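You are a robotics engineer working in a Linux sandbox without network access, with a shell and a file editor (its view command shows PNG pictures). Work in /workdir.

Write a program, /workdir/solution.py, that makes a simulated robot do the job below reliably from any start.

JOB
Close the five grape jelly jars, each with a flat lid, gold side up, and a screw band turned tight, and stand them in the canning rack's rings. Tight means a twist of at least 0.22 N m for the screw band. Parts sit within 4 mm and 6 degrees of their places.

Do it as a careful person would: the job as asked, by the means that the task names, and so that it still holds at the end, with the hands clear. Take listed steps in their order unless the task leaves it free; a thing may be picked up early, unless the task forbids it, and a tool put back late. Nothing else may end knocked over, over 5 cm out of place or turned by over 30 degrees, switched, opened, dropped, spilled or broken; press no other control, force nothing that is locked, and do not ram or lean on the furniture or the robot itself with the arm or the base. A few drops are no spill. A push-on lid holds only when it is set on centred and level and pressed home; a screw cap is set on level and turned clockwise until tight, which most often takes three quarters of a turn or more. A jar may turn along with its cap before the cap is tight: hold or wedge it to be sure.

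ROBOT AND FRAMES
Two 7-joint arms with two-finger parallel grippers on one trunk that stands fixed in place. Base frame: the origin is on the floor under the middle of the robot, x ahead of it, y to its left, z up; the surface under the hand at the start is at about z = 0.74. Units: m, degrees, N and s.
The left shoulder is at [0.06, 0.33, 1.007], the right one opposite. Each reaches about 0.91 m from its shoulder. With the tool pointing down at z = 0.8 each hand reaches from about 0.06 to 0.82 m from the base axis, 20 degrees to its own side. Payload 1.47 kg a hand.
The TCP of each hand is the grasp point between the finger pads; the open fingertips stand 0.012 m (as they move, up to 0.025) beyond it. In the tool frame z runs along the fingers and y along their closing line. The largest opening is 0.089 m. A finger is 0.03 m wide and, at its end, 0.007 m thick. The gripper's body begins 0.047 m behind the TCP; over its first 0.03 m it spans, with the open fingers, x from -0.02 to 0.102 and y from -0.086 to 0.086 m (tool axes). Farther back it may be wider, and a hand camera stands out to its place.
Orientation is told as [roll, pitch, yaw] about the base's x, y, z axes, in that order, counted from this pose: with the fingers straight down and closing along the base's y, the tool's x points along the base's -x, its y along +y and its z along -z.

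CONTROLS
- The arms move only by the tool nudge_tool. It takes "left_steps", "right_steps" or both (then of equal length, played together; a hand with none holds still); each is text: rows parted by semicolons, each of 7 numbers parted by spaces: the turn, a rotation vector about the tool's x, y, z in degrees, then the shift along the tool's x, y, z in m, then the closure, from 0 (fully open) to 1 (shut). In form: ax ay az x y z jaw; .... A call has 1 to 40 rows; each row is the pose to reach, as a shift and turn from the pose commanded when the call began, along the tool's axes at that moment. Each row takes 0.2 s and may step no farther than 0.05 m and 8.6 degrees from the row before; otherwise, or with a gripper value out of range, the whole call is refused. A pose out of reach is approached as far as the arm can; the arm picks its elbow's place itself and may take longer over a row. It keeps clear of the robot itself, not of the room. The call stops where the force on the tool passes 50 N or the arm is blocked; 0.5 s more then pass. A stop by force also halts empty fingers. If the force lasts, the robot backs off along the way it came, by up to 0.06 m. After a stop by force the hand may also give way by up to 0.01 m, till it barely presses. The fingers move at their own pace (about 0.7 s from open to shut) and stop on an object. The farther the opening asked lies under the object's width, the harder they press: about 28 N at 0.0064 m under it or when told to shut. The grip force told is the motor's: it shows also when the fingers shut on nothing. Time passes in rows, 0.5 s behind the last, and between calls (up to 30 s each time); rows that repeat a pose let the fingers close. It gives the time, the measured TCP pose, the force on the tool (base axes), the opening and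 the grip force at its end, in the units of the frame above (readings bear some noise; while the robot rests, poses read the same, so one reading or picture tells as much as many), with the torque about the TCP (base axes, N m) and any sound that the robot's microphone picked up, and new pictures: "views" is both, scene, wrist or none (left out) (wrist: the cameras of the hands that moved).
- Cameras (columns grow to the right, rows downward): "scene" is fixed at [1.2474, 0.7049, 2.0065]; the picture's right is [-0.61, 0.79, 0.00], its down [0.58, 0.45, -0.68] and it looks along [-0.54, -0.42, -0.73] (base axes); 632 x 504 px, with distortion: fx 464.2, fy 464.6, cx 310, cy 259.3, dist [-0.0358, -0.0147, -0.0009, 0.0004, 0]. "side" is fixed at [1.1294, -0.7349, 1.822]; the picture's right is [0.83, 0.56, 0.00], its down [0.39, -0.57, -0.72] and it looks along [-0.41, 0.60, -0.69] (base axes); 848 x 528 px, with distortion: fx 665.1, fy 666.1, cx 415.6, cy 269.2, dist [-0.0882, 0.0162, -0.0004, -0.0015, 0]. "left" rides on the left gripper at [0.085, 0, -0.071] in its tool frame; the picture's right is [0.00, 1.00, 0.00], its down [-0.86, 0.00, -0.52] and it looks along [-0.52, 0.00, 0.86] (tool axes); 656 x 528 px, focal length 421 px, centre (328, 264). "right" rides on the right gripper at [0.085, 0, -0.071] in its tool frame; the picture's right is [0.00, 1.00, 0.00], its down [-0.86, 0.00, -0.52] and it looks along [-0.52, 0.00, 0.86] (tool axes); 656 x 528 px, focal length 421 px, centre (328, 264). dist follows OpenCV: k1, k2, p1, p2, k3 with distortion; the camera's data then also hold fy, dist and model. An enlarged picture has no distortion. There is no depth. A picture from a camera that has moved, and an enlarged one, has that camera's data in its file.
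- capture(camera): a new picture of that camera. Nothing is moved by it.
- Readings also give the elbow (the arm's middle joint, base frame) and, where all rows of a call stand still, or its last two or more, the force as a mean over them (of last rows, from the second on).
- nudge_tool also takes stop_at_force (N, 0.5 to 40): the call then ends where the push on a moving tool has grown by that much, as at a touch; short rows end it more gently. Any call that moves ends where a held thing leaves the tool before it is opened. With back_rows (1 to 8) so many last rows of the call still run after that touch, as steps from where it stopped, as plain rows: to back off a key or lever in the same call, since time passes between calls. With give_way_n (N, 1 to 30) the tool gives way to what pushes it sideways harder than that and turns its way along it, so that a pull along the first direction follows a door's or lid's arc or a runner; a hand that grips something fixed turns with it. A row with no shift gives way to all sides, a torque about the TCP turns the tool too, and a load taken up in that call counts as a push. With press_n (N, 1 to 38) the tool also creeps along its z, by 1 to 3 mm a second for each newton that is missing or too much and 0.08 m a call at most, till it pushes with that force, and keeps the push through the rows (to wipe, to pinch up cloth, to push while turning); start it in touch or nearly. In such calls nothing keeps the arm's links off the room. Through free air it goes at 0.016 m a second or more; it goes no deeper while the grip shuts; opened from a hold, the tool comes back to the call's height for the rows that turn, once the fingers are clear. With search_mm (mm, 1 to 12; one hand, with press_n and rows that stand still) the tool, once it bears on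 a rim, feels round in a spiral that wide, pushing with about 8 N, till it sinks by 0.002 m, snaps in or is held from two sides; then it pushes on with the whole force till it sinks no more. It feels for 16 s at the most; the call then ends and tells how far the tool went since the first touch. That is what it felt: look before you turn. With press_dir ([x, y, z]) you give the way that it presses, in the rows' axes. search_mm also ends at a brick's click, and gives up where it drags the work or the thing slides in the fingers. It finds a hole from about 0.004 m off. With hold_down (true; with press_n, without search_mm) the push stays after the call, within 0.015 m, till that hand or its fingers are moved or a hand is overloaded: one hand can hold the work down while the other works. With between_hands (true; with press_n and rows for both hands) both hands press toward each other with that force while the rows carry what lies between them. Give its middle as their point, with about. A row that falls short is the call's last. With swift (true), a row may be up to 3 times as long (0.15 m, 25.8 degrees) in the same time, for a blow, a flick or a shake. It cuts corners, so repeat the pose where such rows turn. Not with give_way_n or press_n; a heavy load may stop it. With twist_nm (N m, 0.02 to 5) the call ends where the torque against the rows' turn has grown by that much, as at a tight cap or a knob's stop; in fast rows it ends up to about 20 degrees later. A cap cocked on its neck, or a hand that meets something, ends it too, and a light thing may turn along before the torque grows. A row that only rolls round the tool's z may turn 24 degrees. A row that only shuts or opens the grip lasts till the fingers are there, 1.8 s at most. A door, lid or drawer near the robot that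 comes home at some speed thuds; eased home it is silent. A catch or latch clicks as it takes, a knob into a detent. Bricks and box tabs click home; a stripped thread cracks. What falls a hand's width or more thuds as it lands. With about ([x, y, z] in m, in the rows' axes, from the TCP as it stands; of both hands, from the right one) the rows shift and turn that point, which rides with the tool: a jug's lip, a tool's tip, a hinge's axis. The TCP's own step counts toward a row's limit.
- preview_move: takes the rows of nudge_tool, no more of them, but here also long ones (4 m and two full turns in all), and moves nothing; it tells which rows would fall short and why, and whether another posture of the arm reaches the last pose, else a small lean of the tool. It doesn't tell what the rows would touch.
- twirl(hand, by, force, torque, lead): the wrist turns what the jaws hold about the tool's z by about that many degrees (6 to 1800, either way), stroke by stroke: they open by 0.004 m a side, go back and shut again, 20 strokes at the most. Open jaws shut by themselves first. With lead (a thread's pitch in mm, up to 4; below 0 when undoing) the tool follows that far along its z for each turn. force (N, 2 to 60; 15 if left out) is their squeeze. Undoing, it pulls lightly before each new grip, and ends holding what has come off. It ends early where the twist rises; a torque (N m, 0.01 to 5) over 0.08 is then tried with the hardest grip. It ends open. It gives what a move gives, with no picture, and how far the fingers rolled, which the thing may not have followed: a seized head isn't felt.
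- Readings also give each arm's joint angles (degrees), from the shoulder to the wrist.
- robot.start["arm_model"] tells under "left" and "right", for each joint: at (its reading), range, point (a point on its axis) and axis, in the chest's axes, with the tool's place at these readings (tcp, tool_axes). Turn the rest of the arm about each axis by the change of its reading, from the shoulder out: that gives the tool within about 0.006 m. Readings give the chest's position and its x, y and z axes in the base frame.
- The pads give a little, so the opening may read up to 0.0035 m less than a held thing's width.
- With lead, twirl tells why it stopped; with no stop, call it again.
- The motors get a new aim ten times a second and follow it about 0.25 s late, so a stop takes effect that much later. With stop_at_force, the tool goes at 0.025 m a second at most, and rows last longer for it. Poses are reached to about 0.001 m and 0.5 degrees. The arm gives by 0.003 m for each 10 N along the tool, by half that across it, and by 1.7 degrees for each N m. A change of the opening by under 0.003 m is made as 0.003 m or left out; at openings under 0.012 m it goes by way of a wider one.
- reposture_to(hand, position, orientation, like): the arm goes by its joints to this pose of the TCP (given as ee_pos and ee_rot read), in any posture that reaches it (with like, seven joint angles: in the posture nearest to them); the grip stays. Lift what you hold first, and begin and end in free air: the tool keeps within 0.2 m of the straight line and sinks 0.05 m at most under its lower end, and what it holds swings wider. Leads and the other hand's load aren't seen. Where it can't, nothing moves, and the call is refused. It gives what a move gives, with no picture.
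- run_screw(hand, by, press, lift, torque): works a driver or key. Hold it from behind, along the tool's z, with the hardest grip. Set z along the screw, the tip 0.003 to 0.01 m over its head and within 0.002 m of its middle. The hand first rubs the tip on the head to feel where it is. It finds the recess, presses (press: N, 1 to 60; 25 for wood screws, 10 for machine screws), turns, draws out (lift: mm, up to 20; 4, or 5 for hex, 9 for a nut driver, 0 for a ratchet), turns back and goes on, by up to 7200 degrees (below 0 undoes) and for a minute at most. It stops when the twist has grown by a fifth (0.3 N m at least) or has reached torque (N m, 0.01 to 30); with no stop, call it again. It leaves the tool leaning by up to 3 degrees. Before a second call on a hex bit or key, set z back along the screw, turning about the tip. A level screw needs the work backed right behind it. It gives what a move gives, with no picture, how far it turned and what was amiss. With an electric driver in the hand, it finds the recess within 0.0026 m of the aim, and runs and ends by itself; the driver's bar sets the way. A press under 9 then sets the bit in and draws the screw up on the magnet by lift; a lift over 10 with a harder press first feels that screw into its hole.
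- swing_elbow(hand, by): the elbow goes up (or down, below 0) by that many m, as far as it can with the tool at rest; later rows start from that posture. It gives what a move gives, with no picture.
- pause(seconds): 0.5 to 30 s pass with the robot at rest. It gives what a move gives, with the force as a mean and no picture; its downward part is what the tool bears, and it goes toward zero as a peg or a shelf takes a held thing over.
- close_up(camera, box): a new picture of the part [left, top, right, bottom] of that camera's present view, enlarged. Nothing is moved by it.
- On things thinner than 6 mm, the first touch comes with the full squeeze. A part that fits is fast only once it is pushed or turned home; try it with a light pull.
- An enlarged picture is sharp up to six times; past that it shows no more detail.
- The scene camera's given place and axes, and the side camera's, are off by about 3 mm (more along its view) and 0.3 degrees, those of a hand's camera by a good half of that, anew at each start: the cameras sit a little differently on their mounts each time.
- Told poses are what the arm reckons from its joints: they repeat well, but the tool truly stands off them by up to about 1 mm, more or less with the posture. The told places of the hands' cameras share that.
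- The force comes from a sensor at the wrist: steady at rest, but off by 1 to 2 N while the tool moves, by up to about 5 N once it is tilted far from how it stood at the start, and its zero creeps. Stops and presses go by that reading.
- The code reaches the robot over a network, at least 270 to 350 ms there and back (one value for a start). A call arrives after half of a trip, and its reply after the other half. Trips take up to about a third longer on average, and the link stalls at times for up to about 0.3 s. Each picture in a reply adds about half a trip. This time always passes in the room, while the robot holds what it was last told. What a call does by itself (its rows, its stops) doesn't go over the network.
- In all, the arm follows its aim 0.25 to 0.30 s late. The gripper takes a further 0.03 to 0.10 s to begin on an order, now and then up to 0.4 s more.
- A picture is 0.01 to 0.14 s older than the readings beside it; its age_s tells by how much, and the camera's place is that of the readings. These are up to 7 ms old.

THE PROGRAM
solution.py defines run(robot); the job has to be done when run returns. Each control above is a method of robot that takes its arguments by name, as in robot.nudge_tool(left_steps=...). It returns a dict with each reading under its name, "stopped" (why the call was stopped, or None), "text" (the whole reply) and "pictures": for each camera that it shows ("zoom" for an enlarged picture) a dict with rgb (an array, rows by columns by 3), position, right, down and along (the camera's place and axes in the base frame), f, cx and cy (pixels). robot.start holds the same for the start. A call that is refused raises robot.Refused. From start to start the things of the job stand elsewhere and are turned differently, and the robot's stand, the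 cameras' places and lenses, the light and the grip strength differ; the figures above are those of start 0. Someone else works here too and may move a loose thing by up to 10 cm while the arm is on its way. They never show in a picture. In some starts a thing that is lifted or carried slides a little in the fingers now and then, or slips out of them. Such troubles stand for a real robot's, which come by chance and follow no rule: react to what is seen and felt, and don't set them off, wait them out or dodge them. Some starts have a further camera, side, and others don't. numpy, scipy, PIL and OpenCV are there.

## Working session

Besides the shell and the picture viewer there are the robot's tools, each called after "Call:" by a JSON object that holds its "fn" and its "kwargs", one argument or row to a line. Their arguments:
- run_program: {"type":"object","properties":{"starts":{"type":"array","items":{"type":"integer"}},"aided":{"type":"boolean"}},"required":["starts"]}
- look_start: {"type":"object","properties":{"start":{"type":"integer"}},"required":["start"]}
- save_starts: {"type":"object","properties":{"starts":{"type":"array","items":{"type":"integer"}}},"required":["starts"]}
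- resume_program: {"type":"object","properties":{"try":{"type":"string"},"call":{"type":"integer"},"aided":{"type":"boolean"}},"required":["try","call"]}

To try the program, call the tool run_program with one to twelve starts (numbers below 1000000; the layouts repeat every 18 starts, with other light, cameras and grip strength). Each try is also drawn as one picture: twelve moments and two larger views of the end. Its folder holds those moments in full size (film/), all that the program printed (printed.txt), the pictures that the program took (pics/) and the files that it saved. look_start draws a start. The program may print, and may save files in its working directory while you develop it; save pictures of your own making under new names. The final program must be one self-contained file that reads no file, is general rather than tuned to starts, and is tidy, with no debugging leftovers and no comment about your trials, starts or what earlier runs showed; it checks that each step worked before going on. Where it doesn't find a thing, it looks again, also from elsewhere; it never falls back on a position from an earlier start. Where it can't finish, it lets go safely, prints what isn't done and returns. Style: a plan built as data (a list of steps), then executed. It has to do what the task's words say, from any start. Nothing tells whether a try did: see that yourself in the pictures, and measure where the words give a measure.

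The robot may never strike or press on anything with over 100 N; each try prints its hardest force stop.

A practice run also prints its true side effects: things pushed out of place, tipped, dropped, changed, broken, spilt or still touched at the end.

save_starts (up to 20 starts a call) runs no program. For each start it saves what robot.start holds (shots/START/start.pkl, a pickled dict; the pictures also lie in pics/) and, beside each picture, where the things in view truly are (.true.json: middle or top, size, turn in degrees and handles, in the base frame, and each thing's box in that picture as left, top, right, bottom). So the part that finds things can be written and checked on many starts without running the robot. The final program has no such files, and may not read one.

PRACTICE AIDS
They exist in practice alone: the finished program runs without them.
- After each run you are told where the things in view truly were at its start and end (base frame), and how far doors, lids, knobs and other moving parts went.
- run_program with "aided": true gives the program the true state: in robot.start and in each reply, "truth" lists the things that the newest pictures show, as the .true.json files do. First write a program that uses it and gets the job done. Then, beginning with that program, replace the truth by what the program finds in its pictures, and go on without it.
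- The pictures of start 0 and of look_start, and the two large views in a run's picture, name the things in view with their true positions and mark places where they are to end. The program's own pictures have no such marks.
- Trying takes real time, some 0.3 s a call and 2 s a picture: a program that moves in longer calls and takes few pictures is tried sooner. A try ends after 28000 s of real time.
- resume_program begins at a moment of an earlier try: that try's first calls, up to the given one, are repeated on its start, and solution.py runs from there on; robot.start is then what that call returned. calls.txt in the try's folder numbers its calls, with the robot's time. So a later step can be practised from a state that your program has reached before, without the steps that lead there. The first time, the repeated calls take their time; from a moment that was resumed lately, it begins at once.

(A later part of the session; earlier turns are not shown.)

View /workdir/v/scenes0.png

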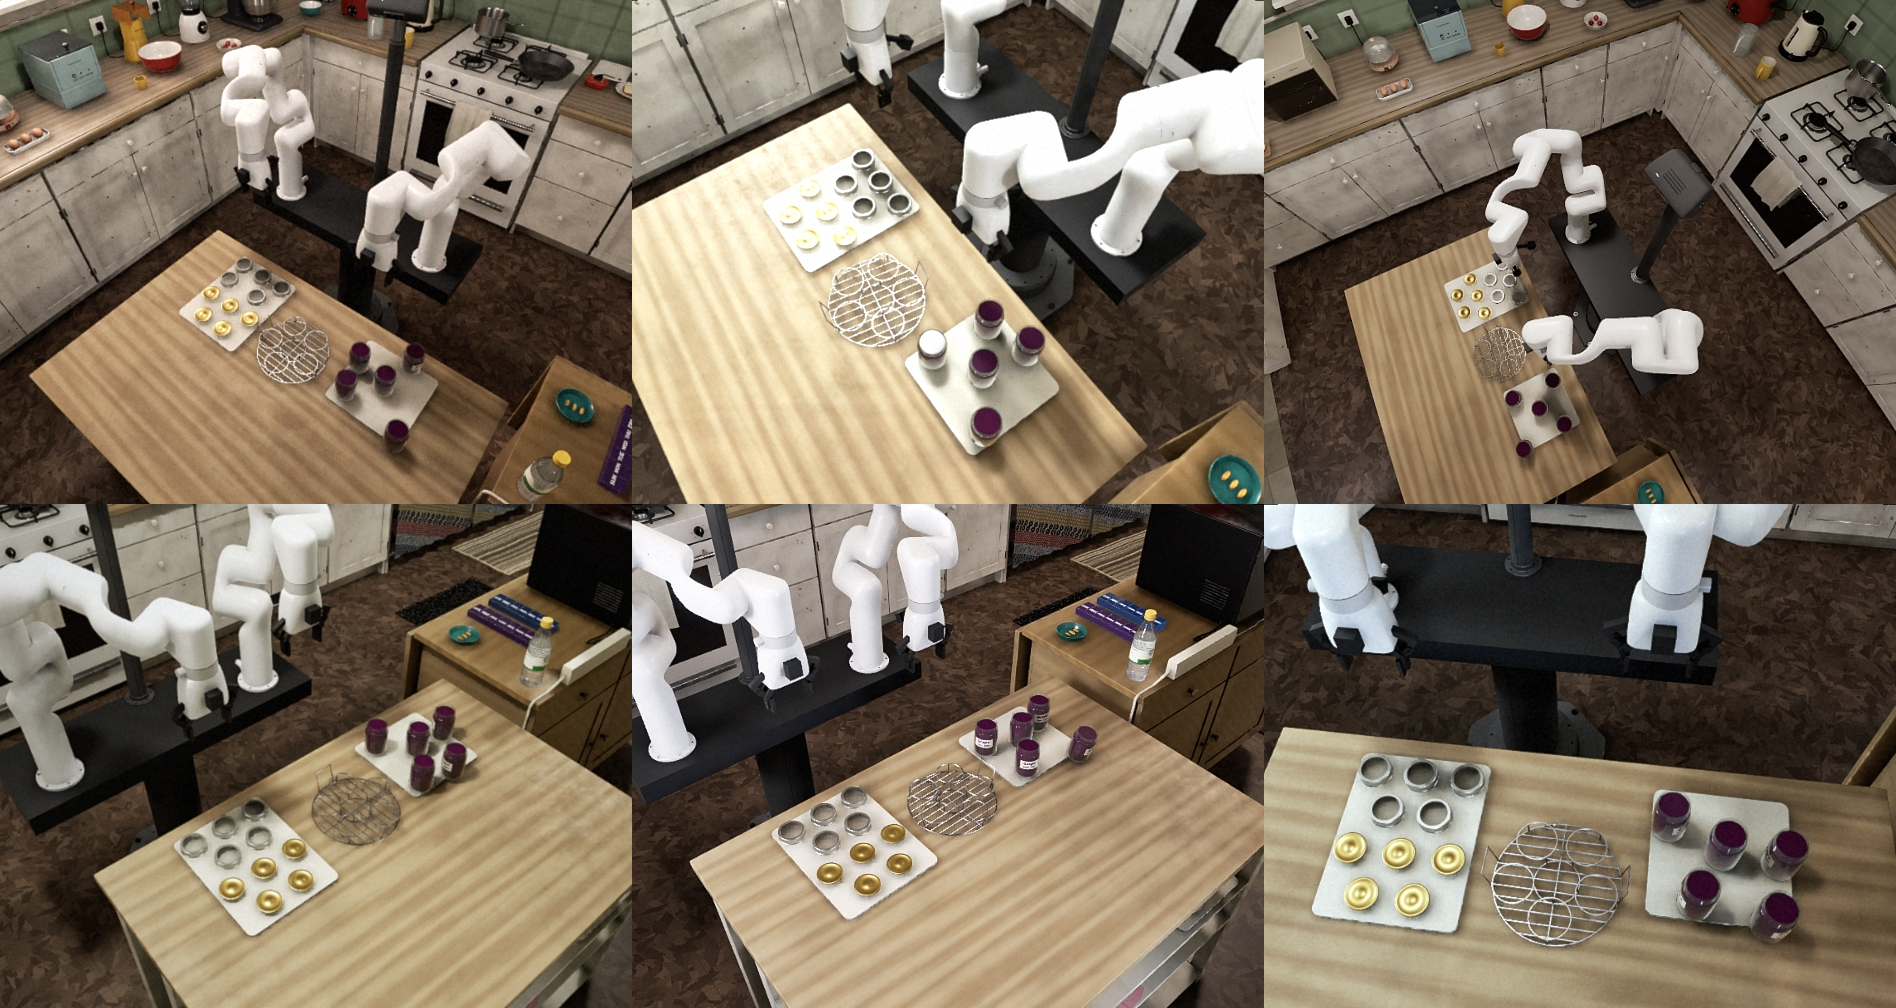

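View /workdir/v/scenes1.png

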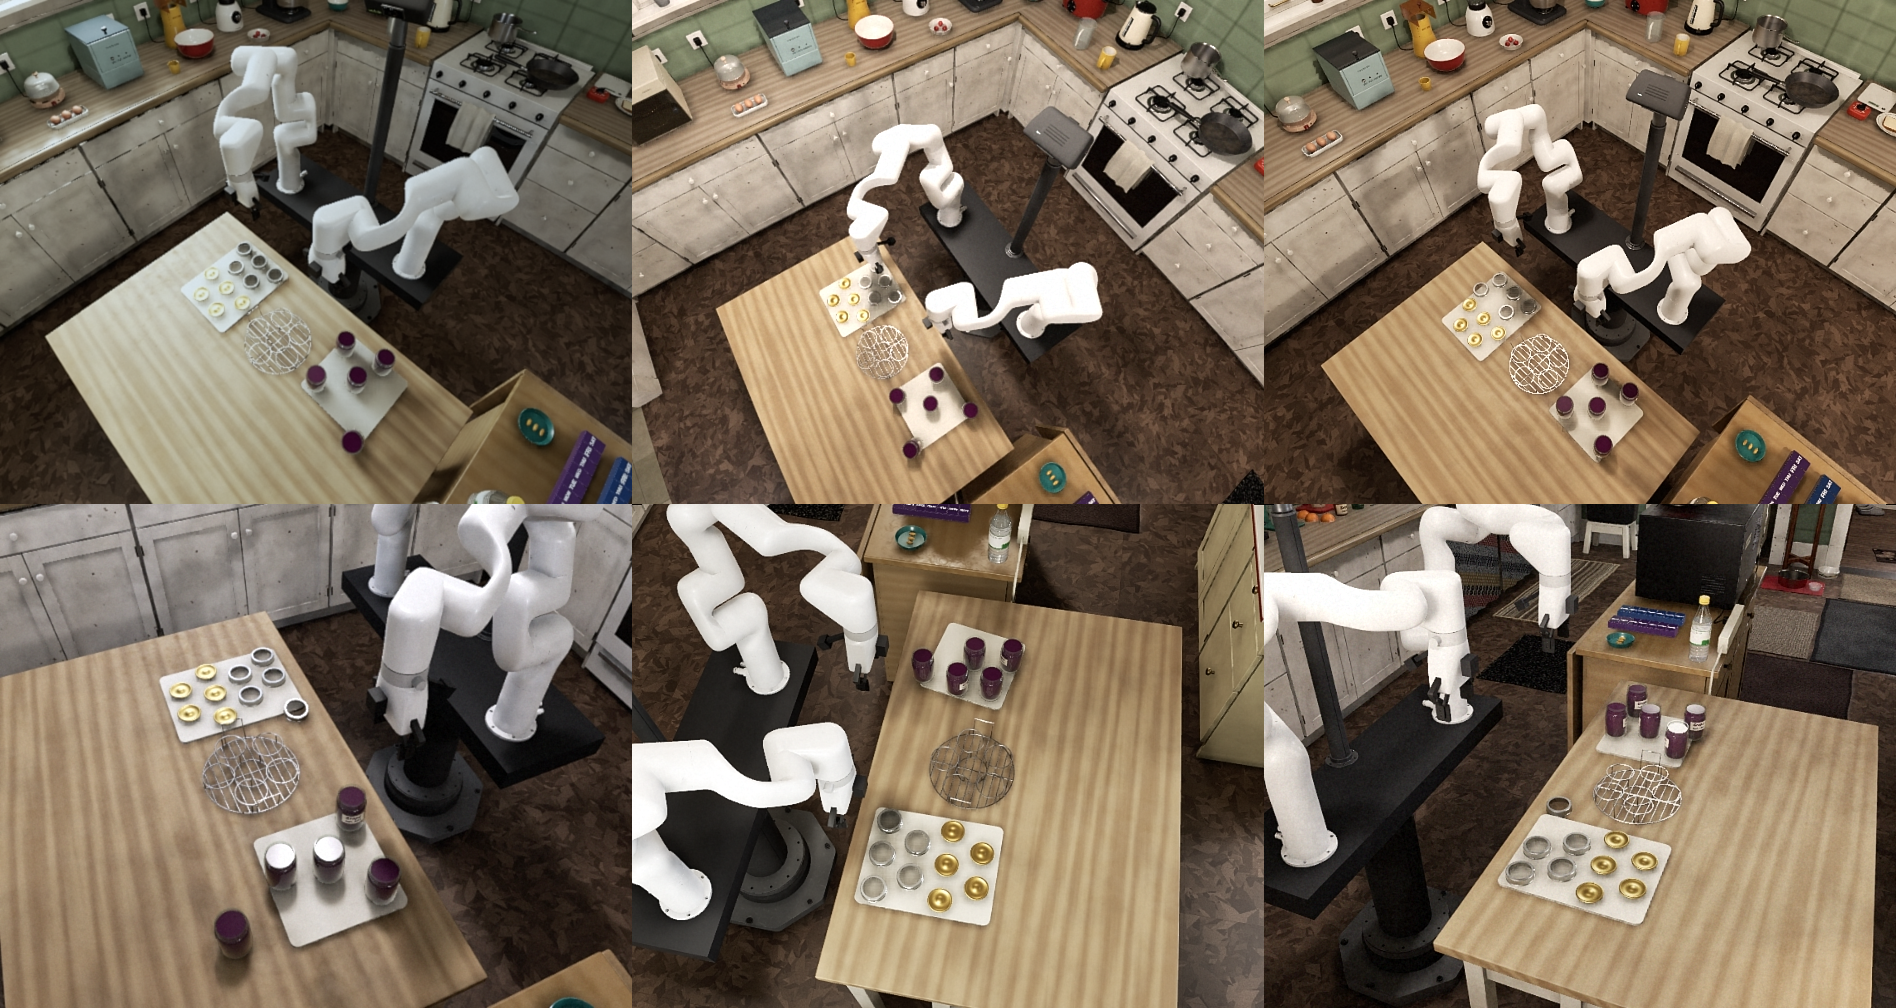

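View /workdir/v/scenes2.png

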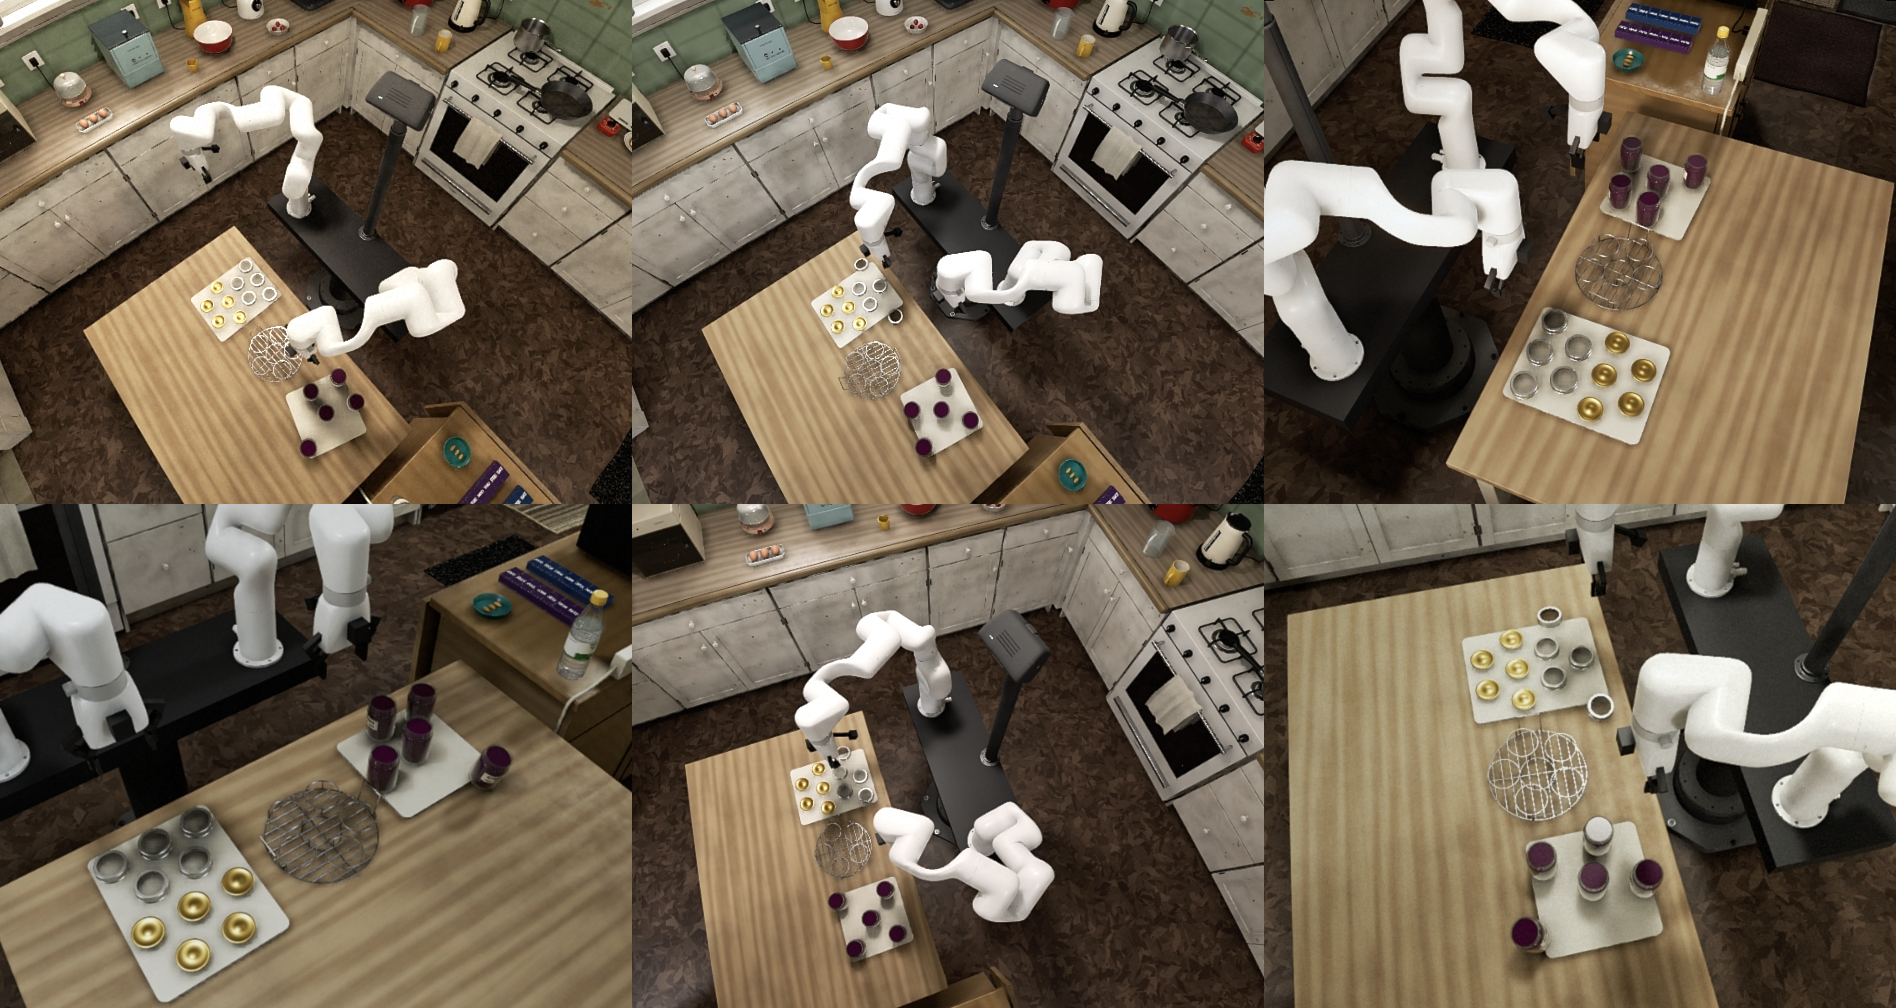

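Call:
{"fn": "look_start", "kwargs": {
  "start": 6
}}

```text
clock: 0.0
left_ee_pos: [0.4596, 0.2387, 0.9956]
left_ee_rot: [0.3, 0.0, -0.2]
left_wrist_force: [0.0, 0.0, 0.0]
left_torque: [0.0, 0.0, 0.0]
left_width: 0.0887
left_grip_force: 0.0
left_joint angles: [79.5, -25.6, -57.6, 124.3, -22.9, 71.6, -148.0]
left_elbow: [0.0848, 0.438, 1.2831]
right_ee_pos: [0.443, -0.1342, 1.0114]
right_ee_rot: [0.1, 0.0, 0.0]
right_wrist_force: [0.0, 0.0, 0.0]
right_torque: [0.0, 0.0, 0.0]
right_width: 0.0887
right_grip_force: 0.0
right_joint angles: [59.2, -10.5, -29.8, 119.3, -5.5, 69.9, -148.3]
right_elbow: [0.0782, -0.3511, 1.3031]
chest position: [-0.0001, -0.0001, 1.0071]
chest axes: [[1.0, 0.0, 0.0], [0.0, 1.0, 0.0], [0.0, 0.0, 1.0]]
pictures: runs/002_start6/pics/000_scene.png, runs/002_start6/pics/000_right.png, runs/002_start6/pics/000_left.png, runs/002_start6/pics/000_side.png
```

```bash
cd /workdir; cat > solution.py <<'E'
import numpy as np, time
from PIL import Image
def run(robot):
    print([a for a in dir(robot) if not a.startswith('_')])
    s=robot.start
    print(s.keys())
    print(s.get('truth'))
    def z(cam,box,name):
        r=robot.close_up(camera=cam,box=box)
        p=r['pictures']['zoom']
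        print(name,{k:(v.shape if k=='rgb' else v) for k,v in p.items()}, r['text'])
    z('left',[60,170,320,390],'rack')
    z('left',[340,195,440,320],'jar')
    z('right',[250,160,340,245],'band')
    z('right',[345,310,410,365],'lid')
    z('side',[350,360,450,440],'lidside')
    z('side',[290,320,400,410],'bandside')
    z('side',[460,170,560,260],'jarside')
    z('side',[410,240,540,350],'rackside')
    r=robot.capture(camera='right')
    print(r['text'],r.keys())
    r=robot.preview_move(left_steps='0 0 0 -0.3 0 0.2 0')
    print(r)
E
```

```text
(no output)
```

Call:
{"fn": "run_program", "kwargs": {
  "starts": [0],
  "aided": true
}}

```text
start 0: the program ran to its end; ended at 6 s after 10 calls; force stops 0; side effects: none; picture: runs/003_start0/film.png
truly, at the start (base frame, m): canning rack middle [0.669, 0.177, 0.771], turned -92.0 degrees; grape jelly jar middle [0.499, 0.5, 0.796], turned 160.0 degrees; flat lid middle [0.67, -0.005, 0.758], turned -90.0 degrees; grape jelly jar middle [0.59, 0.371, 0.796], turned 11.0 degrees; flat lid middle [0.67, -0.095, 0.758], turned -90.0 degrees; grape jelly jar middle [0.61, 0.47, 0.796], turned -90.0 degrees; flat lid middle [0.67, -0.185, 0.758], turned -90.0 degrees; grape jelly jar middle [0.729, 0.579, 0.796], turned -150.0 degrees; flat lid middle [0.751, -0.05, 0.758], turned -90.0 degrees; grape jelly jar middle [0.688, 0.39, 0.796], turned -98.0 degrees; flat lid middle [0.751, -0.14, 0.758], turned -90.0 degrees; screw band middle [0.508, -0.005, 0.757], turned -90.0 degrees; screw band middle [0.508, -0.095, 0.757], turned -90.0 degrees; screw band middle [0.508, -0.185, 0.757], turned -90.0 degrees; screw band middle [0.588, -0.05, 0.757], turned -90.0 degrees; screw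 band middle [0.588, -0.18, 0.757], turned 177.0 degrees
truly, at the end (base frame, m): canning rack middle [0.669, 0.177, 0.771], turned -92.0 degrees; grape jelly jar middle [0.499, 0.5, 0.796], turned 160.0 degrees; flat lid middle [0.67, -0.005, 0.758], turned -90.0 degrees; grape jelly jar middle [0.59, 0.371, 0.796], turned 11.0 degrees; flat lid middle [0.67, -0.095, 0.758], turned -90.0 degrees; grape jelly jar middle [0.61, 0.47, 0.796], turned -90.0 degrees; flat lid middle [0.67, -0.185, 0.758], turned -90.0 degrees; grape jelly jar middle [0.729, 0.579, 0.796], turned -150.0 degrees; flat lid middle [0.751, -0.05, 0.758], turned -90.0 degrees; grape jelly jar middle [0.688, 0.39, 0.796], turned -98.0 degrees; flat lid middle [0.751, -0.14, 0.758], turned -90.0 degrees; screw band middle [0.508, -0.005, 0.757], turned -90.0 degrees; screw band middle [0.508, -0.095, 0.757], turned -90.0 degrees; screw band middle [0.508, -0.185, 0.757], turned -90.0 degrees; screw band middle [0.588, -0.05, 0.757], turned -90.0 degrees; screw band middle [0.588, -0.18, 0.757], turned 177.0 degrees
 is at the shoulder); short by 0.011 m and 0.0 degrees; no clear posture reaches the last pose from here; it does with the tool turned by [0.0, -15.0, 0.0] degrees about the base axes)', 'truth': [{'name': 'canning rack', 'centre': [0.669, 0.177, 0.771], 'size': [0.249, 0.226, 0.062], 'yaw': -92.0, 'tilt': 0, 'foot_top_z': [0.74, 0.802]}, {'name': 'grape jelly jar', 'centre': [0.499, 0.5, 0.796], 'size': [0.064, 0.064, 0.096], 'yaw': 160.0, 'tilt': 0, 'foot_top_z': [0.748, 0.844]}, {'name': 'flat lid', 'centre': [0.67, -0.005, 0.758], 'size': [0.06, 0.06, 0.004], 'yaw': -90.0, 'tilt': 0, 'foot_top_z': [0.756, 0.76]}, {'name': 'grape jelly jar', 'centre': [0.59, 0.371, 0.796], 'size':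 [0.064, 0.064, 0.096], 'yaw': 11.0, 'tilt': 0, 'foot_top_z': [0.748, 0.844]}, {'name': 'flat lid', 'centre': [0.67, -0.095, 0.758], 'size': [0.06, 0.06, 0.004], 'yaw': -90.0, 'tilt': 0, 'foot_top_z': [0.756, 0.76]}, {'name': 'grape jelly jar', 'centre': [0.61, 0.47, 0.796], 'size': [0.064, 0.064, 0.096], 'yaw': -90.0, 'tilt': 0, 'foot_top_z': [0.748, 0.844]}, {'name': 'flat lid', 'centre': [0.67, -0.185, 0.758], 'size': [0.06, 0.06, 0.004], 'yaw': -90.0, 'tilt': 0, 'foot_top_z': [0.756, 0.76]}, {'name': 'grape jelly jar', 'centre': [0.729, 0.579, 0.796], 'size': [0.064, 0.064, 0.096], 'yaw': -150.0, 'tilt': 0, 'foot_top_z': [0.748, 0.844]}, {'name': 'flat lid', 'centre': [0.751, -0.05, 0.758], 'size': [0.06, 0.06, 0.004], 'yaw': -90.0, 'tilt': 0, 'foot_top_z': [0.756, 0.76]}, {'name': 'grape jelly jar', 'centre': [0.688, 0.39, 0.796], 'size': [0.064, 0.064, 0.096], 'yaw': -98.0, 'tilt': 0, 'foot_top_z': [0.748, 0.844]}, {'name': 'flat lid', 'centre': [0.751, -0.14, 0.758], 'size': [0.06, 0.06, 0.004], 'yaw': -90.0, 'tilt': 0, 'foot_top_z': [0.756, 0.76]}, {'name': 'screw band', 'centre': [0.508, -0.005, 0.757], 'size': [0.066, 0.066, 0.018], 'yaw': -90.0, 'tilt': 0, 'foot_top_z': [0.748, 0.765]}, {'name': 'screw band', 'centre': [0.508, -0.095, 0.757], 'size': [0.066, 0.066, 0.018], 'yaw': -90.0, 'tilt': 0, 'foot_top_z': [0.748, 0.765]}, {'name': 'screw band', 'centre': [0.508, -0.185, 0.757], 'size': [0.066, 0.066, 0.018], 'yaw': -90.0, 'tilt': 0, 'foot_top_z': [0.748, 0.765]}, {'name': 'screw band', 'centre': [0.588, -0.05, 0.757], 'size': [0.066, 0.066, 0.018], 'yaw': -90.0, 'tilt': 0, 'foot_top_z': [0.748, 0.765]}, {'name': 'screw band', 'centre': [0.588, -0.18, 0.757], 'size': [0.066, 0.066, 0.018], 'yaw': 177.0, 'tilt': 0, 'foot_top_z': [0.748, 0.765]}], 'pictures':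 {}}
```

```bash
cd /workdir; ls -R runs/003_start0; cat runs/003_start0/calls.txt; cut -c1-700 runs/003_start0/printed.txt
```

```text
runs/003_start0:
calls.txt
film
film.png
pics
printed.txt
solution.py

runs/003_start0/film:
00_0s.png
01_0s.png
02_0s.png
03_6s.png
04_6s.png
05_6s.png
06_6s.png
07_6s.png
08_6s.png
09_6s.png
10_6s.png
11_6s.png

runs/003_start0/pics:
000_left.json
000_left.png
000_right.json
000_right.png
000_scene.json
000_scene.png
000_side.json
000_side.png
001_zoom.json
001_zoom.png
002_zoom.json
002_zoom.png
003_zoom.json
003_zoom.png
004_zoom.json
004_zoom.png
005_zoom.json
005_zoom.png
006_zoom.json
006_zoom.png
007_zoom.json
007_zoom.png
008_zoom.json
008_zoom.png
009_right.json
009_right.png
1 0.2 s close_up
2 0.8 s close_up
3 1.4 s close_up
4 2.0 s close_up
5 2.6 s close_up
6 3.1 s close_up
7 3.7 s close_up
8 4.4 s close_up
9 5.0 s capture
10 5.6 s preview_move
['Refused', 'start']
dict_keys(['stopped', 'text', 'clock', 'left_ee_pos', 'left_ee_rot', 'left_wrist_force', 'left_torque', 'left_width', 'left_grip_force', 'left_joint angles', 'left_elbow', 'right_ee_pos', 'right_ee_rot', 'right_wrist_force', 'right_torque', 'right_width', 'right_grip_force', 'right_joint angles', 'right_elbow', 'chest position', 'chest axes', 'truth', 'pictures', 'arm_model'])
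[{'name': 'canning rack', 'centre': [0.669, 0.177, 0.771], 'size': [0.249, 0.226, 0.062], 'yaw': -92.0, 'tilt': 0, 'foot_top_z': [0.74, 0.802]}, {'name': 'grape jelly jar', 'centre': [0.499, 0.5, 0.796], 'size': [0.064, 0.064, 0.096], 'yaw': 160.0, 'tilt': 0, 'foot_top_z': [0.748, 0.844]}, {'name': 'flat lid', 'centre': [0.67, -0.005, 0.758], 'size': [0.06, 0.06, 0.004], 'yaw': -90.0, 'tilt': 0, 'foot_top_z': [0.756, 0.76]}, {'name': 'grape jelly jar', 'centre': [0.59, 0.371, 0.796], 'size': [0.064, 0.064, 0.096], 'yaw': 11.0, 'tilt': 0, 'foot_top_z': [0.748, 0.844]}, {'name': 'flat lid', 'centre': [0.67, -0.095, 0.758], 'size': [0.06, 0.06, 0.004], 'yaw': -90.0, 'tilt': 0, 'foot_top_z': [0.
rack {'position': array([0.4019, 0.3236, 1.1198]), 'right': array([-0.0024,  1.    ,  0.0016]), 'down': array([0.8561, 0.0012, 0.5169]), 'along': array([ 0.5169,  0.0026, -0.8561]), 'f': 1009.9, 'cx': 659.2, 'cy': 225.6, 'age_s': 0.093, 'rgb': (528, 656, 3)} 2.40 times; it has an f, cx and cy of its own
jar {'position': array([0.402 , 0.3236, 1.1198]), 'right': array([-0.0021,  1.    ,  0.0017]), 'down': array([0.856 , 0.0009, 0.517 ]), 'along': array([ 0.517 ,  0.0025, -0.856 ]), 'f': 1777.4, 'cx': 66.1, 'cy': 291.5, 'age_s': 0.103, 'rgb': (528, 656, 3)} 4.22 times; it has an f, cx and cy of its own
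band {'position': array([ 0.3508, -0.1504,  1.1261]), 'right': array([2.e-04, 1.e+00, 1.e-04]), 'down': array([ 8.564e-01, -2.000e-04,  5.164e-01]), 'along': array([ 0.5164,  0.    , -0.8564]), 'f': 2613.9, 'cx': 533.0, 'cy': 646.0, 'age_s': 0.097, 'rgb': (528, 656, 3)} 6.21 times; it has an f, cx and cy of its own
lid {'position': array([ 0.3508, -0.1504,  1.1261]), 'right': array([2.e-04, 1.e+00, 1.e-04]), 'down': array([ 8.564e-01, -2.000e-04,  5.163e-01]), 'along': array([ 0.5164,  0.    , -0.8564]), 'f': 4039.6, 'cx': -147.2, 'cy': -441.6, 'age_s': 0.107, 'rgb': (528, 656, 3)} 9.60 times; it has an f, cx and cy of its own
lidside {'position': array([ 1.1294, -0.7349,  1.822 ]), 'right': array([0.828 , 0.5608, 0.    ]), 'down': array([ 0.3878, -0.5727, -0.7222]), 'along': array([-0.405 ,  0.598 , -0.6916]), 'f': 4335.2, 'cx': 525.8, 'cy': -592.2, 'age_s': 0.094, 'rgb': (527, 848, 3)} 6.52 times; it has an f, cx and cy of its own
bandside {'position': array([ 1.1294, -0.7349,  1.822 ]), 'right': array([0.828 , 0.5608, 0.    ]), 'down': array([ 0.3878, -0.5727, -0.7222]), 'along': array([-0.405 ,  0.598 , -0.6916]), 'f': 3861.0, 'cx': 835.9, 'cy': -294.8, 'age_s': 0.076, 'rgb': (527, 848, 3)} 5.81 times; it has an f, cx and cy of its own
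jarside {'position': array([ 1.1294, -0.7349,  1.822 ]), 'right': array([0.828 , 0.5608, 0.    ]), 'down': array([ 0.3878, -0.5727, -0.7222]), 'along': array([-0.405 ,  0.598 , -0.6916]), 'f': 3872.1, 'cx': -128.7, 'cy': 580.4, 'age_s': 0.099, 'rgb': (527, 848, 3)} 5.82 times; it has an f, cx and cy of its own
rackside {'position': array([ 1.1294, -0.7349,  1.822 ]), 'right': array([0.828 , 0.5608, 0.    ]), 'down': array([ 0.3878, -0.5727, -0.7222]), 'along': array([-0.405 ,  0.598 , -0.6916]), 'f': 3175.3, 'cx': 138.7, 'cy': 139.6, 'age_s': 0.092, 'rgb': (527, 848, 3)} 4.77 times; it has an f, cx and cy of its own
taken dict_keys(['stopped', 'text', 'taken', 'truth', 'pictures'])
{'stopped': None, 'text': 'left hand would fall short: row 1 (row 1: joint 1, 7 at its end (1 is at the shoulder); short by 0.011 m and 0.0 degrees; no clear posture reaches the last pose from here; it does with the tool turned by [0.0, -15.0, 0.0] degrees about the base axes)', 'left hand would fall short': 'row 1 (row 1: joint 1, 7 at its end (1 is at the shoulder); short by 0.011 m and 0.0 degrees; no clear posture reaches the last pose from here; it does with the tool turned by [0.0, -15.0, 0.0] degrees about the base axes)', 'truth': [{'name': 'canning rack', 'centre': [0.669, 0.177, 0.771], 'size': [0.249, 0.226, 0.062], 'yaw': -92.0, 'tilt': 0, 'foot_top_z': [0.74, 0.802]}, {'name': '
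```

View /workdir/runs/002_start6/pics/000_left.png

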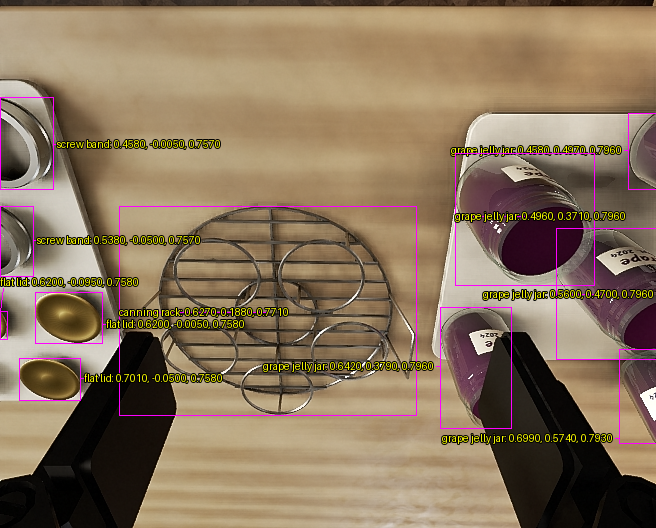

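```bash
cd /workdir; cat > mont.py <<'E'
import sys
from PIL import Image, ImageDraw
def mont(files,out,cols=3,w=656,h=528):
    rows=(len(files)+cols-1)//cols
    W=Image.new('RGB',(cols*w,rows*h))
    for j,f in enumerate(files):
        im=Image.open(f).convert('RGB'); im.thumbnail((w,h))
        ImageDraw.Draw(im).text((3,3),'/'.join(f.split('/')[-3:]),fill=(255,255,0))
        W.paste(im,(w*(j%cols),h*(j//cols)))
    W.save(out)
if __name__=='__main__':
    cols=int(sys.argv[2]); w=int(sys.argv[3])
    mont(sys.argv[4:],sys.argv[1],cols,w,int(w*528/656))
E
python3 mont.py v/a.png 2 656 runs/003_start0/pics/00[1-4]_zoom.png;python3 mont.py v/b.png 2 848 runs/003_start0/pics/00[5-8]_zoom.png
```

```text
(no output)
```

View /workdir/v/a.png

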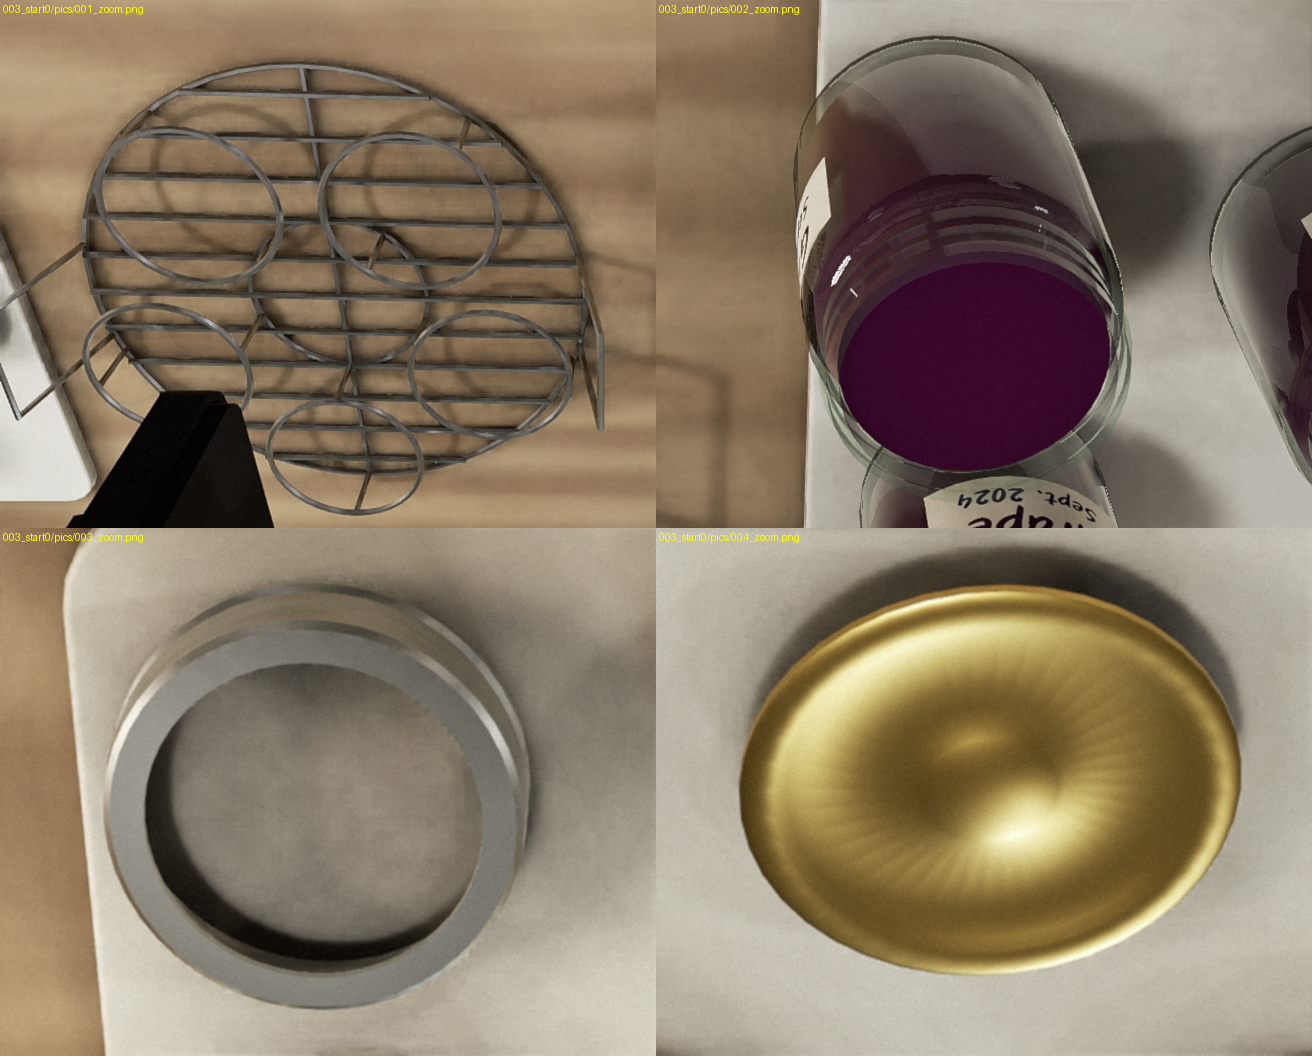

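View /workdir/v/b.png

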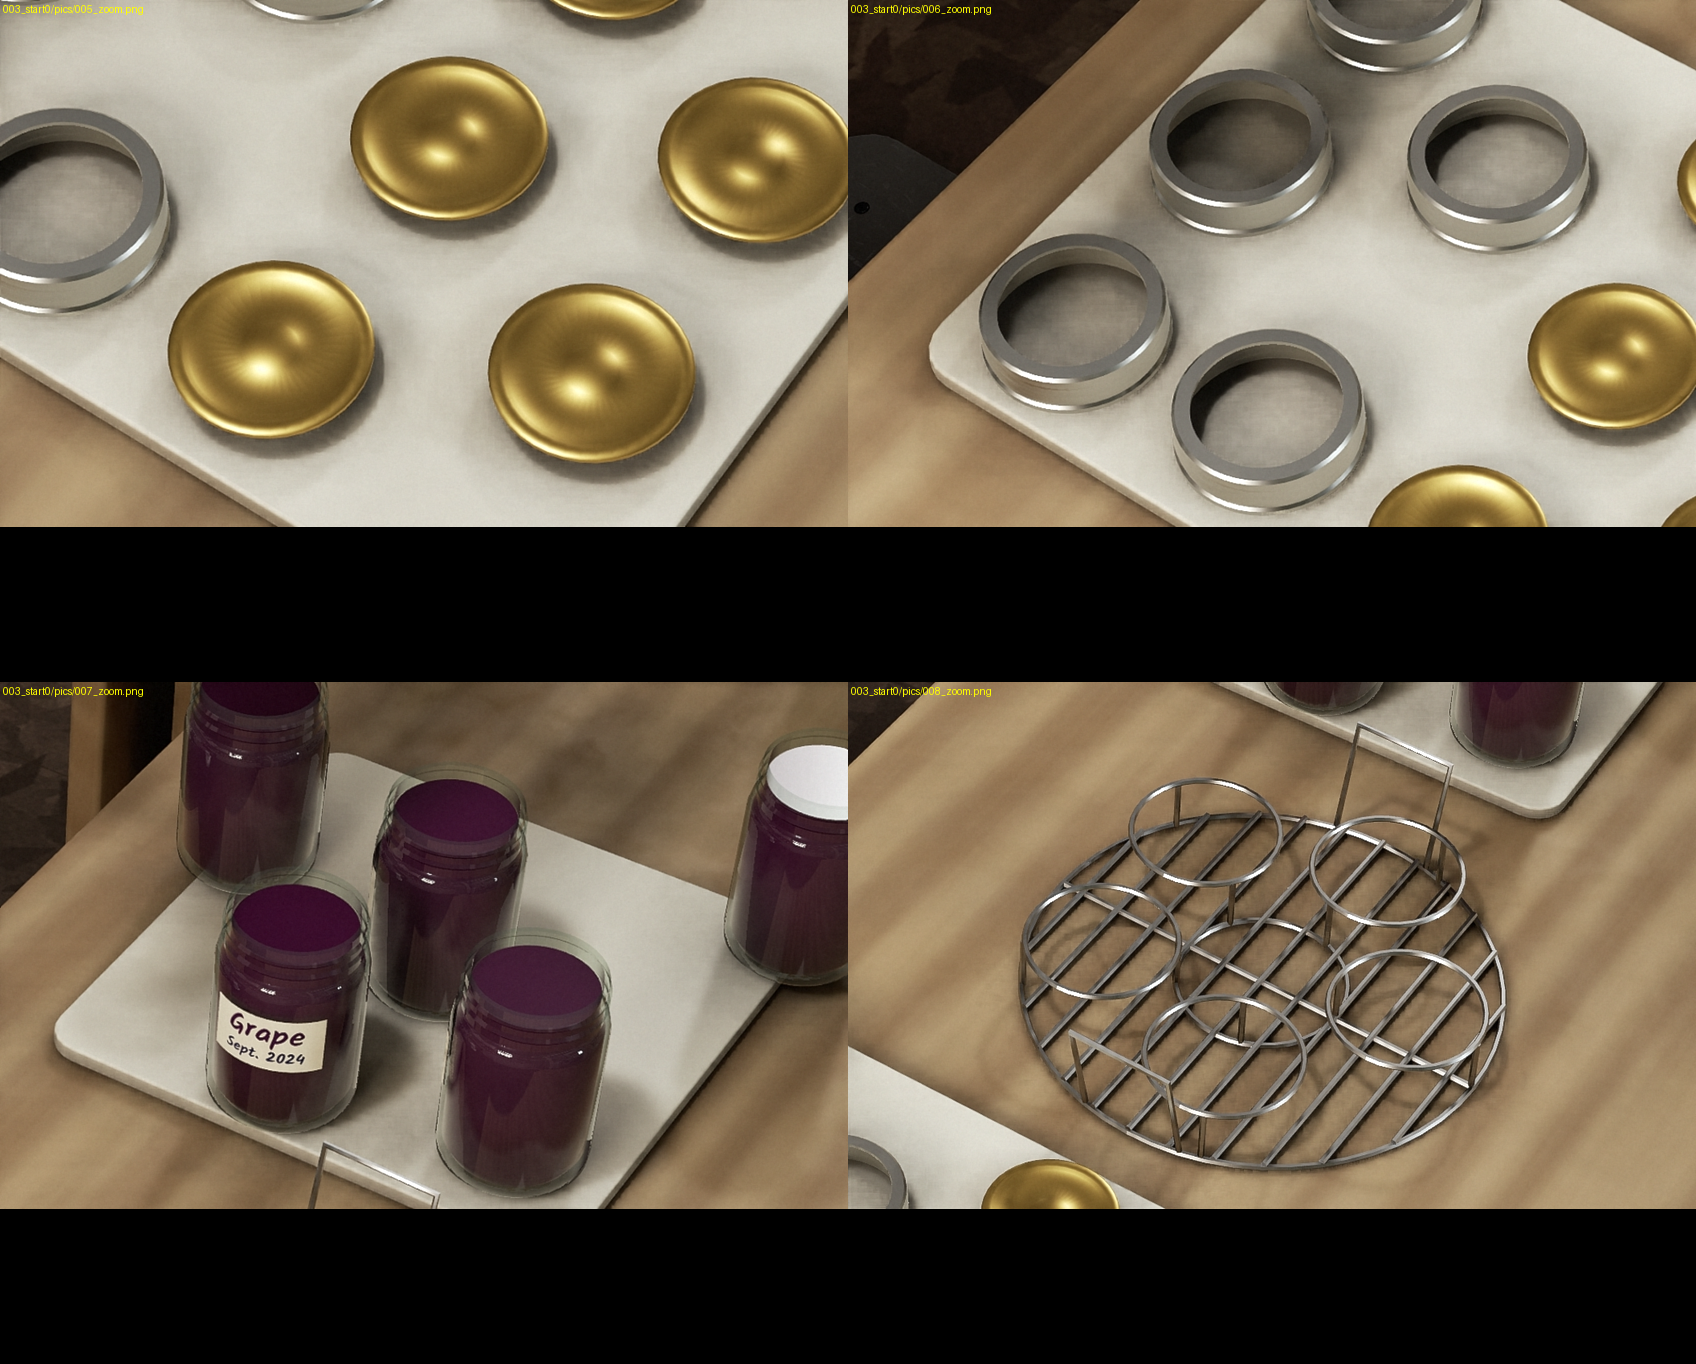

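```bash
cd /workdir; cat > tk.py <<'E'
import numpy as np, time, math
from scipy.spatial.transform import Rotation as Rot
R0=np.diag([-1.,1,-1])
def rpy2R(r): return Rot.from_euler('xyz',r,degrees=True).as_matrix()@R0
def R2rpy(R): return Rot.from_matrix(R@R0).as_euler('xyz',degrees=True)
def ori(head,tilt=0.,spin=0.):
    """tool x (camera side) points along heading; tool z leans toward heading by tilt"""
    return Rot.from_euler('ZY',[head,-tilt],degrees=True).as_matrix()@np.diag([1.,-1,-1])@Rot.from_euler('z',spin,degrees=True).as_matrix()
class Arm:
    def __init__(s,start,side):
        m=start['arm_model'][side]
        s.at=np.radians(m['at']); s.rng=np.radians(m['range'])
        s.pt=np.array(m['point'])+np.array(start['chest position']); s.ax=np.array(m['axis']); s.ax/=np.linalg.norm(s.ax,axis=1)[:,None]
        s.tcp=np.array(m['tcp'])+np.array(start['chest position']); s.R=Rot.from_matrix(np.array(m['tool_axes']).T).as_matrix()
    def fk(s,q):
        R=np.eye(3);t=np.zeros(3);P=[];A=[]
        Rs=Rot.from_rotvec(s.ax*(q-s.at)[:,None]).as_matrix()
        for i in range(7):
            P.append(R@s.pt[i]+t);A.append(R@s.ax[i])
            t=t+R@(s.pt[i]-Rs[i]@s.pt[i]);R=R@Rs[i]
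        return R@s.tcp+t,R@s.R,np.array(P),np.array(A)
    def ik(s,p,R,q0,n=60):
        q=q0.copy()
        for it in range(n):
            pp,RR,P,A=s.fk(q)
            e=np.r_[p-pp,0.3*Rot.from_matrix(R@RR.T).as_rotvec()]
            J=np.r_[np.cross(A,pp-P).T,0.3*A.T]
            Ji=J.T@np.linalg.inv(J@J.T+1e-4*np.eye(6))
            z=np.zeros(7); z[2]=-0.3*q[2]; z[4]=-0.3*q[4]
            dq=Ji@e+(np.eye(7)-Ji@J)@z*(it<n-10)
            dq*=min(1,0.3/max(abs(dq).max(),1e-9))
            q=np.clip(q+dq,s.rng[:,0]+.02,s.rng[:,1]-.02)
        return q,np.linalg.norm(e)
class Rig:
    def __init__(s,robot):
        s.r=robot; s.last=dict(robot.start); s.jaw={'left':0.,'right':0.}; s.truth=robot.start.get('truth'); s.verbose=True
    def upd(s,r,h=None,tag=''):
        s.last.update({k:v for k,v in r.items() if k!='pictures'})
        if r.get('truth'): s.truth=r['truth']
        if h and s.verbose:
            ex={k:v for k,v in r.items() if not k.startswith(('left_','right_','chest')) and k not in('text','pictures','truth','clock') and v is not None}
            print(tag,h,'t',r.get('clock'),*[r.get(h+'_'+k) for k in('ee_pos','ee_rot','wrist_force','torque','width','grip_force','joint angles')],ex)
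        return r
    def pose(s,h): return np.array(s.last[h+'_ee_pos']),rpy2R(s.last[h+'_ee_rot'])
    def rows(s,h,way,step=0.03,turn=8.):
        p0,Ra=s.pose(h); out=[]; p,R=p0,Ra; j=s.jaw[h]
        for w in way:
            p1=np.array(w[0],float) if w[0] is not None else p; R1=w[1] if w[1] is not None else R
            if len(w)>2: j=w[2]
            rv=Rot.from_matrix(R.T@R1).as_rotvec()
            n=max(1,int(np.ceil(max(np.linalg.norm(p1-p)/step,np.degrees(np.linalg.norm(rv))/turn))))
            for k in range(1,n+1):
                pk=p+(p1-p)*k/n; Rk=R@Rot.from_rotvec(rv*k/n).as_matrix()
                out.append((pk,Rk,j))
            p,R=p1,R1
        return out
    def send(s,h,rows,tag='',**kw):
        while rows:
            p0,Ra=s.pose(h)
            txt=';'.join(' '.join('%.5f'%v for v in [*Rot.from_matrix(Ra.T@R).as_rotvec(degrees=True),*(Ra.T@(p-p0)),j]) for p,R,j in rows[:40])
            s.jaw[h]=rows[:40][-1][2]
            r=s.upd(s.r.nudge_tool(**{h+'_steps':txt},**kw),h,tag); rows=rows[40:]
            if r['stopped']: break
        return r
    def go(s,h,*way,step=0.03,turn=8.,tag='',**kw): return s.send(h,s.rows(h,way,step,turn),tag,**kw)
    def grip(s,h,w,tag='grip',**kw):
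        s.jaw[h]=float(np.clip(1-w/0.089,0,1))
        return s.upd(s.r.nudge_tool(**{h+'_steps':'0 0 0 0 0 0 %.4f'%s.jaw[h]},**kw),h,tag)
    def repose(s,h,p,R,like=None):
        kw={} if like is None else {'like':[float(v) for v in like]}
        return s.upd(s.r.reposture_to(hand=h,position=[float(v) for v in p],orientation=[float(v) for v in R2rpy(R)],**kw),h,'repose')
    def things(s,name,near=None):
        t=[x for x in s.truth if name in x['name']]
        if near is not None: t.sort(key=lambda x:np.linalg.norm(np.array(x['centre'][:2])-near[:2]))
        return t
    def show(s,p,rad=0.05):
        s.upd(s.r.capture(camera='scene'))
        for x in s.truth:
            if np.linalg.norm(np.array(x['centre'][:2])-np.array(p[:2]))<rad: print('    TRUTH',x)
    def zoom(s,cam,p,size):
        c=s.r.start['pictures'][cam]
        if cam in('left','right'):
            pp,R=s.pose(cam); pos=pp+R@[0.085,0,-0.071]; ax=[R@v for v in([0,1,0],[-.856,0,-.517],[-.517,0,.856])]
        else: pos=c['position']; ax=[c['right'],c['down'],c['along']]
        v=np.array(ax)@(np.array(p)-pos); u=c['cx']+c['f']*v[0]/v[2]; w=c['cy']+c['f']*v[1]/v[2]; r=size*c['f']/v[2]/2
        H,W=c['rgb'].shape[:2]
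        return s.r.close_up(camera=cam,box=[int(max(0,u-r)),int(max(0,w-r)),int(min(W,u+r)),int(min(H,w+r))])['pictures']['zoom']
E
cat > e1.py <<'E'
def run(robot):
    g=Rig(robot)
    for h,sg in(('left',1),('right',-1)):
        a=Arm(robot.start,h)
        p=np.array([0.45,0.33*sg,1.0]); R=ori(0)
        q,e=a.ik(p,R,np.radians([0,0,0,100,0,80,0.]))
        print(h,np.degrees(q).round(1),e)
        g.repose(h,p,R,np.degrees(q))
    g.upd(robot.capture(camera='left'));g.upd(robot.capture(camera='right'))
    W=np.array([0.48,0.14,0.74])
    J=np.array([0.59,0.371,0.844]); R=ori(0)
    g.go('left',(J+[0,0,0.06],R),views='wrist')
    g.go('left',(J+[0,0,-0.03],R),stop_at_force=8)
    g.zoom('side',J+[0,0,0.05],0.25)
    g.grip('left',0,views='wrist')
    g.go('left',(J+[0,0,0.0],R),step=0.01)
    g.upd(robot.pause(seconds=0.5),'left','pause')
    g.go('left',(J+[0,0,0.10],R),(W+[0,0,0.2],R),(W+[0,0,0.096-0.03+0.01],R))
    g.go('left',(W+[0,0,0.096-0.03-0.01],R),step=0.002,stop_at_force=3)
    g.grip('left',0.089)
    g.go('left',(W+[0,0,0.2],R),([0.45,0.4,1.0],R))
    g.show(W)
    L=np.array([0.67,-0.095,0.758]); R=ori(30)
    g.go('right',(L+[0,0,0.08],R,0.15),views='wrist')
    g.go('right',(L+[0,0,0.02],R))
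    g.go('right',(L+[0,0,-0.005],R),step=0.002,stop_at_force=3,views='wrist')
    g.zoom('side',L+[0,0,0.05],0.25)
    p,_=g.pose('right')
    g.go('right',(p+[0,0,0.005],R))
    g.grip('right',0.057,views='wrist')
    g.zoom('side',L+[0,0,0.02],0.12)
    p,_=g.pose('right'); dz=p[2]-L[2]
    g.go('right',(p+[0,0,0.12],R),views='wrist')
    g.zoom('side',L,0.1)
    g.show(L)
    Jw=np.array(g.truth and [x for x in robot.capture(camera='scene')['truth'] if 'jar' in x['name'] and abs(x['centre'][1]-W[1])<0.05][0]['centre']); print(Jw)
    top=Jw+[0,0,0.048]
    g.go('right',(top+[0,0,0.05],R),(top+[0,0,dz+0.012],R),views='wrist')
    g.zoom('side',top,0.12)
    g.go('right',(top+[0,0,dz-0.006],R),step=0.001,stop_at_force=2,views='wrist')
    g.show(W)
    g.grip('right',0.075)
    g.go('right',(top+[0,0,0.06],R),views='wrist')
    g.show(W)
    g.zoom('side',top,0.12)
    B=np.array([0.508,-0.005,0.757])
    g.go('right',(B+[0,0,0.14],R,0.1),(B+[0,0,0.05],R),views='wrist')
    g.go('right',(B+[0,0,0.012],R),stop_at_force=5)
    g.grip('right',0.0,views='wrist')
    p,_=g.pose('right'); dz=p[2]-0.748
    g.go('right',(B+[0,0,0.14],R),(top+[0,0,dz+0.03],R),(top+[0,0,dz+0.01],R),views='wrist')
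    g.show(W)
    g.go('right',(top+[0,0,dz-0.02],R),step=0.001,stop_at_force=4,views='wrist')
    g.show(W)
    g.zoom('side',top,0.12)
E
cat tk.py e1.py > solution.py
```

```text
(no output)
```

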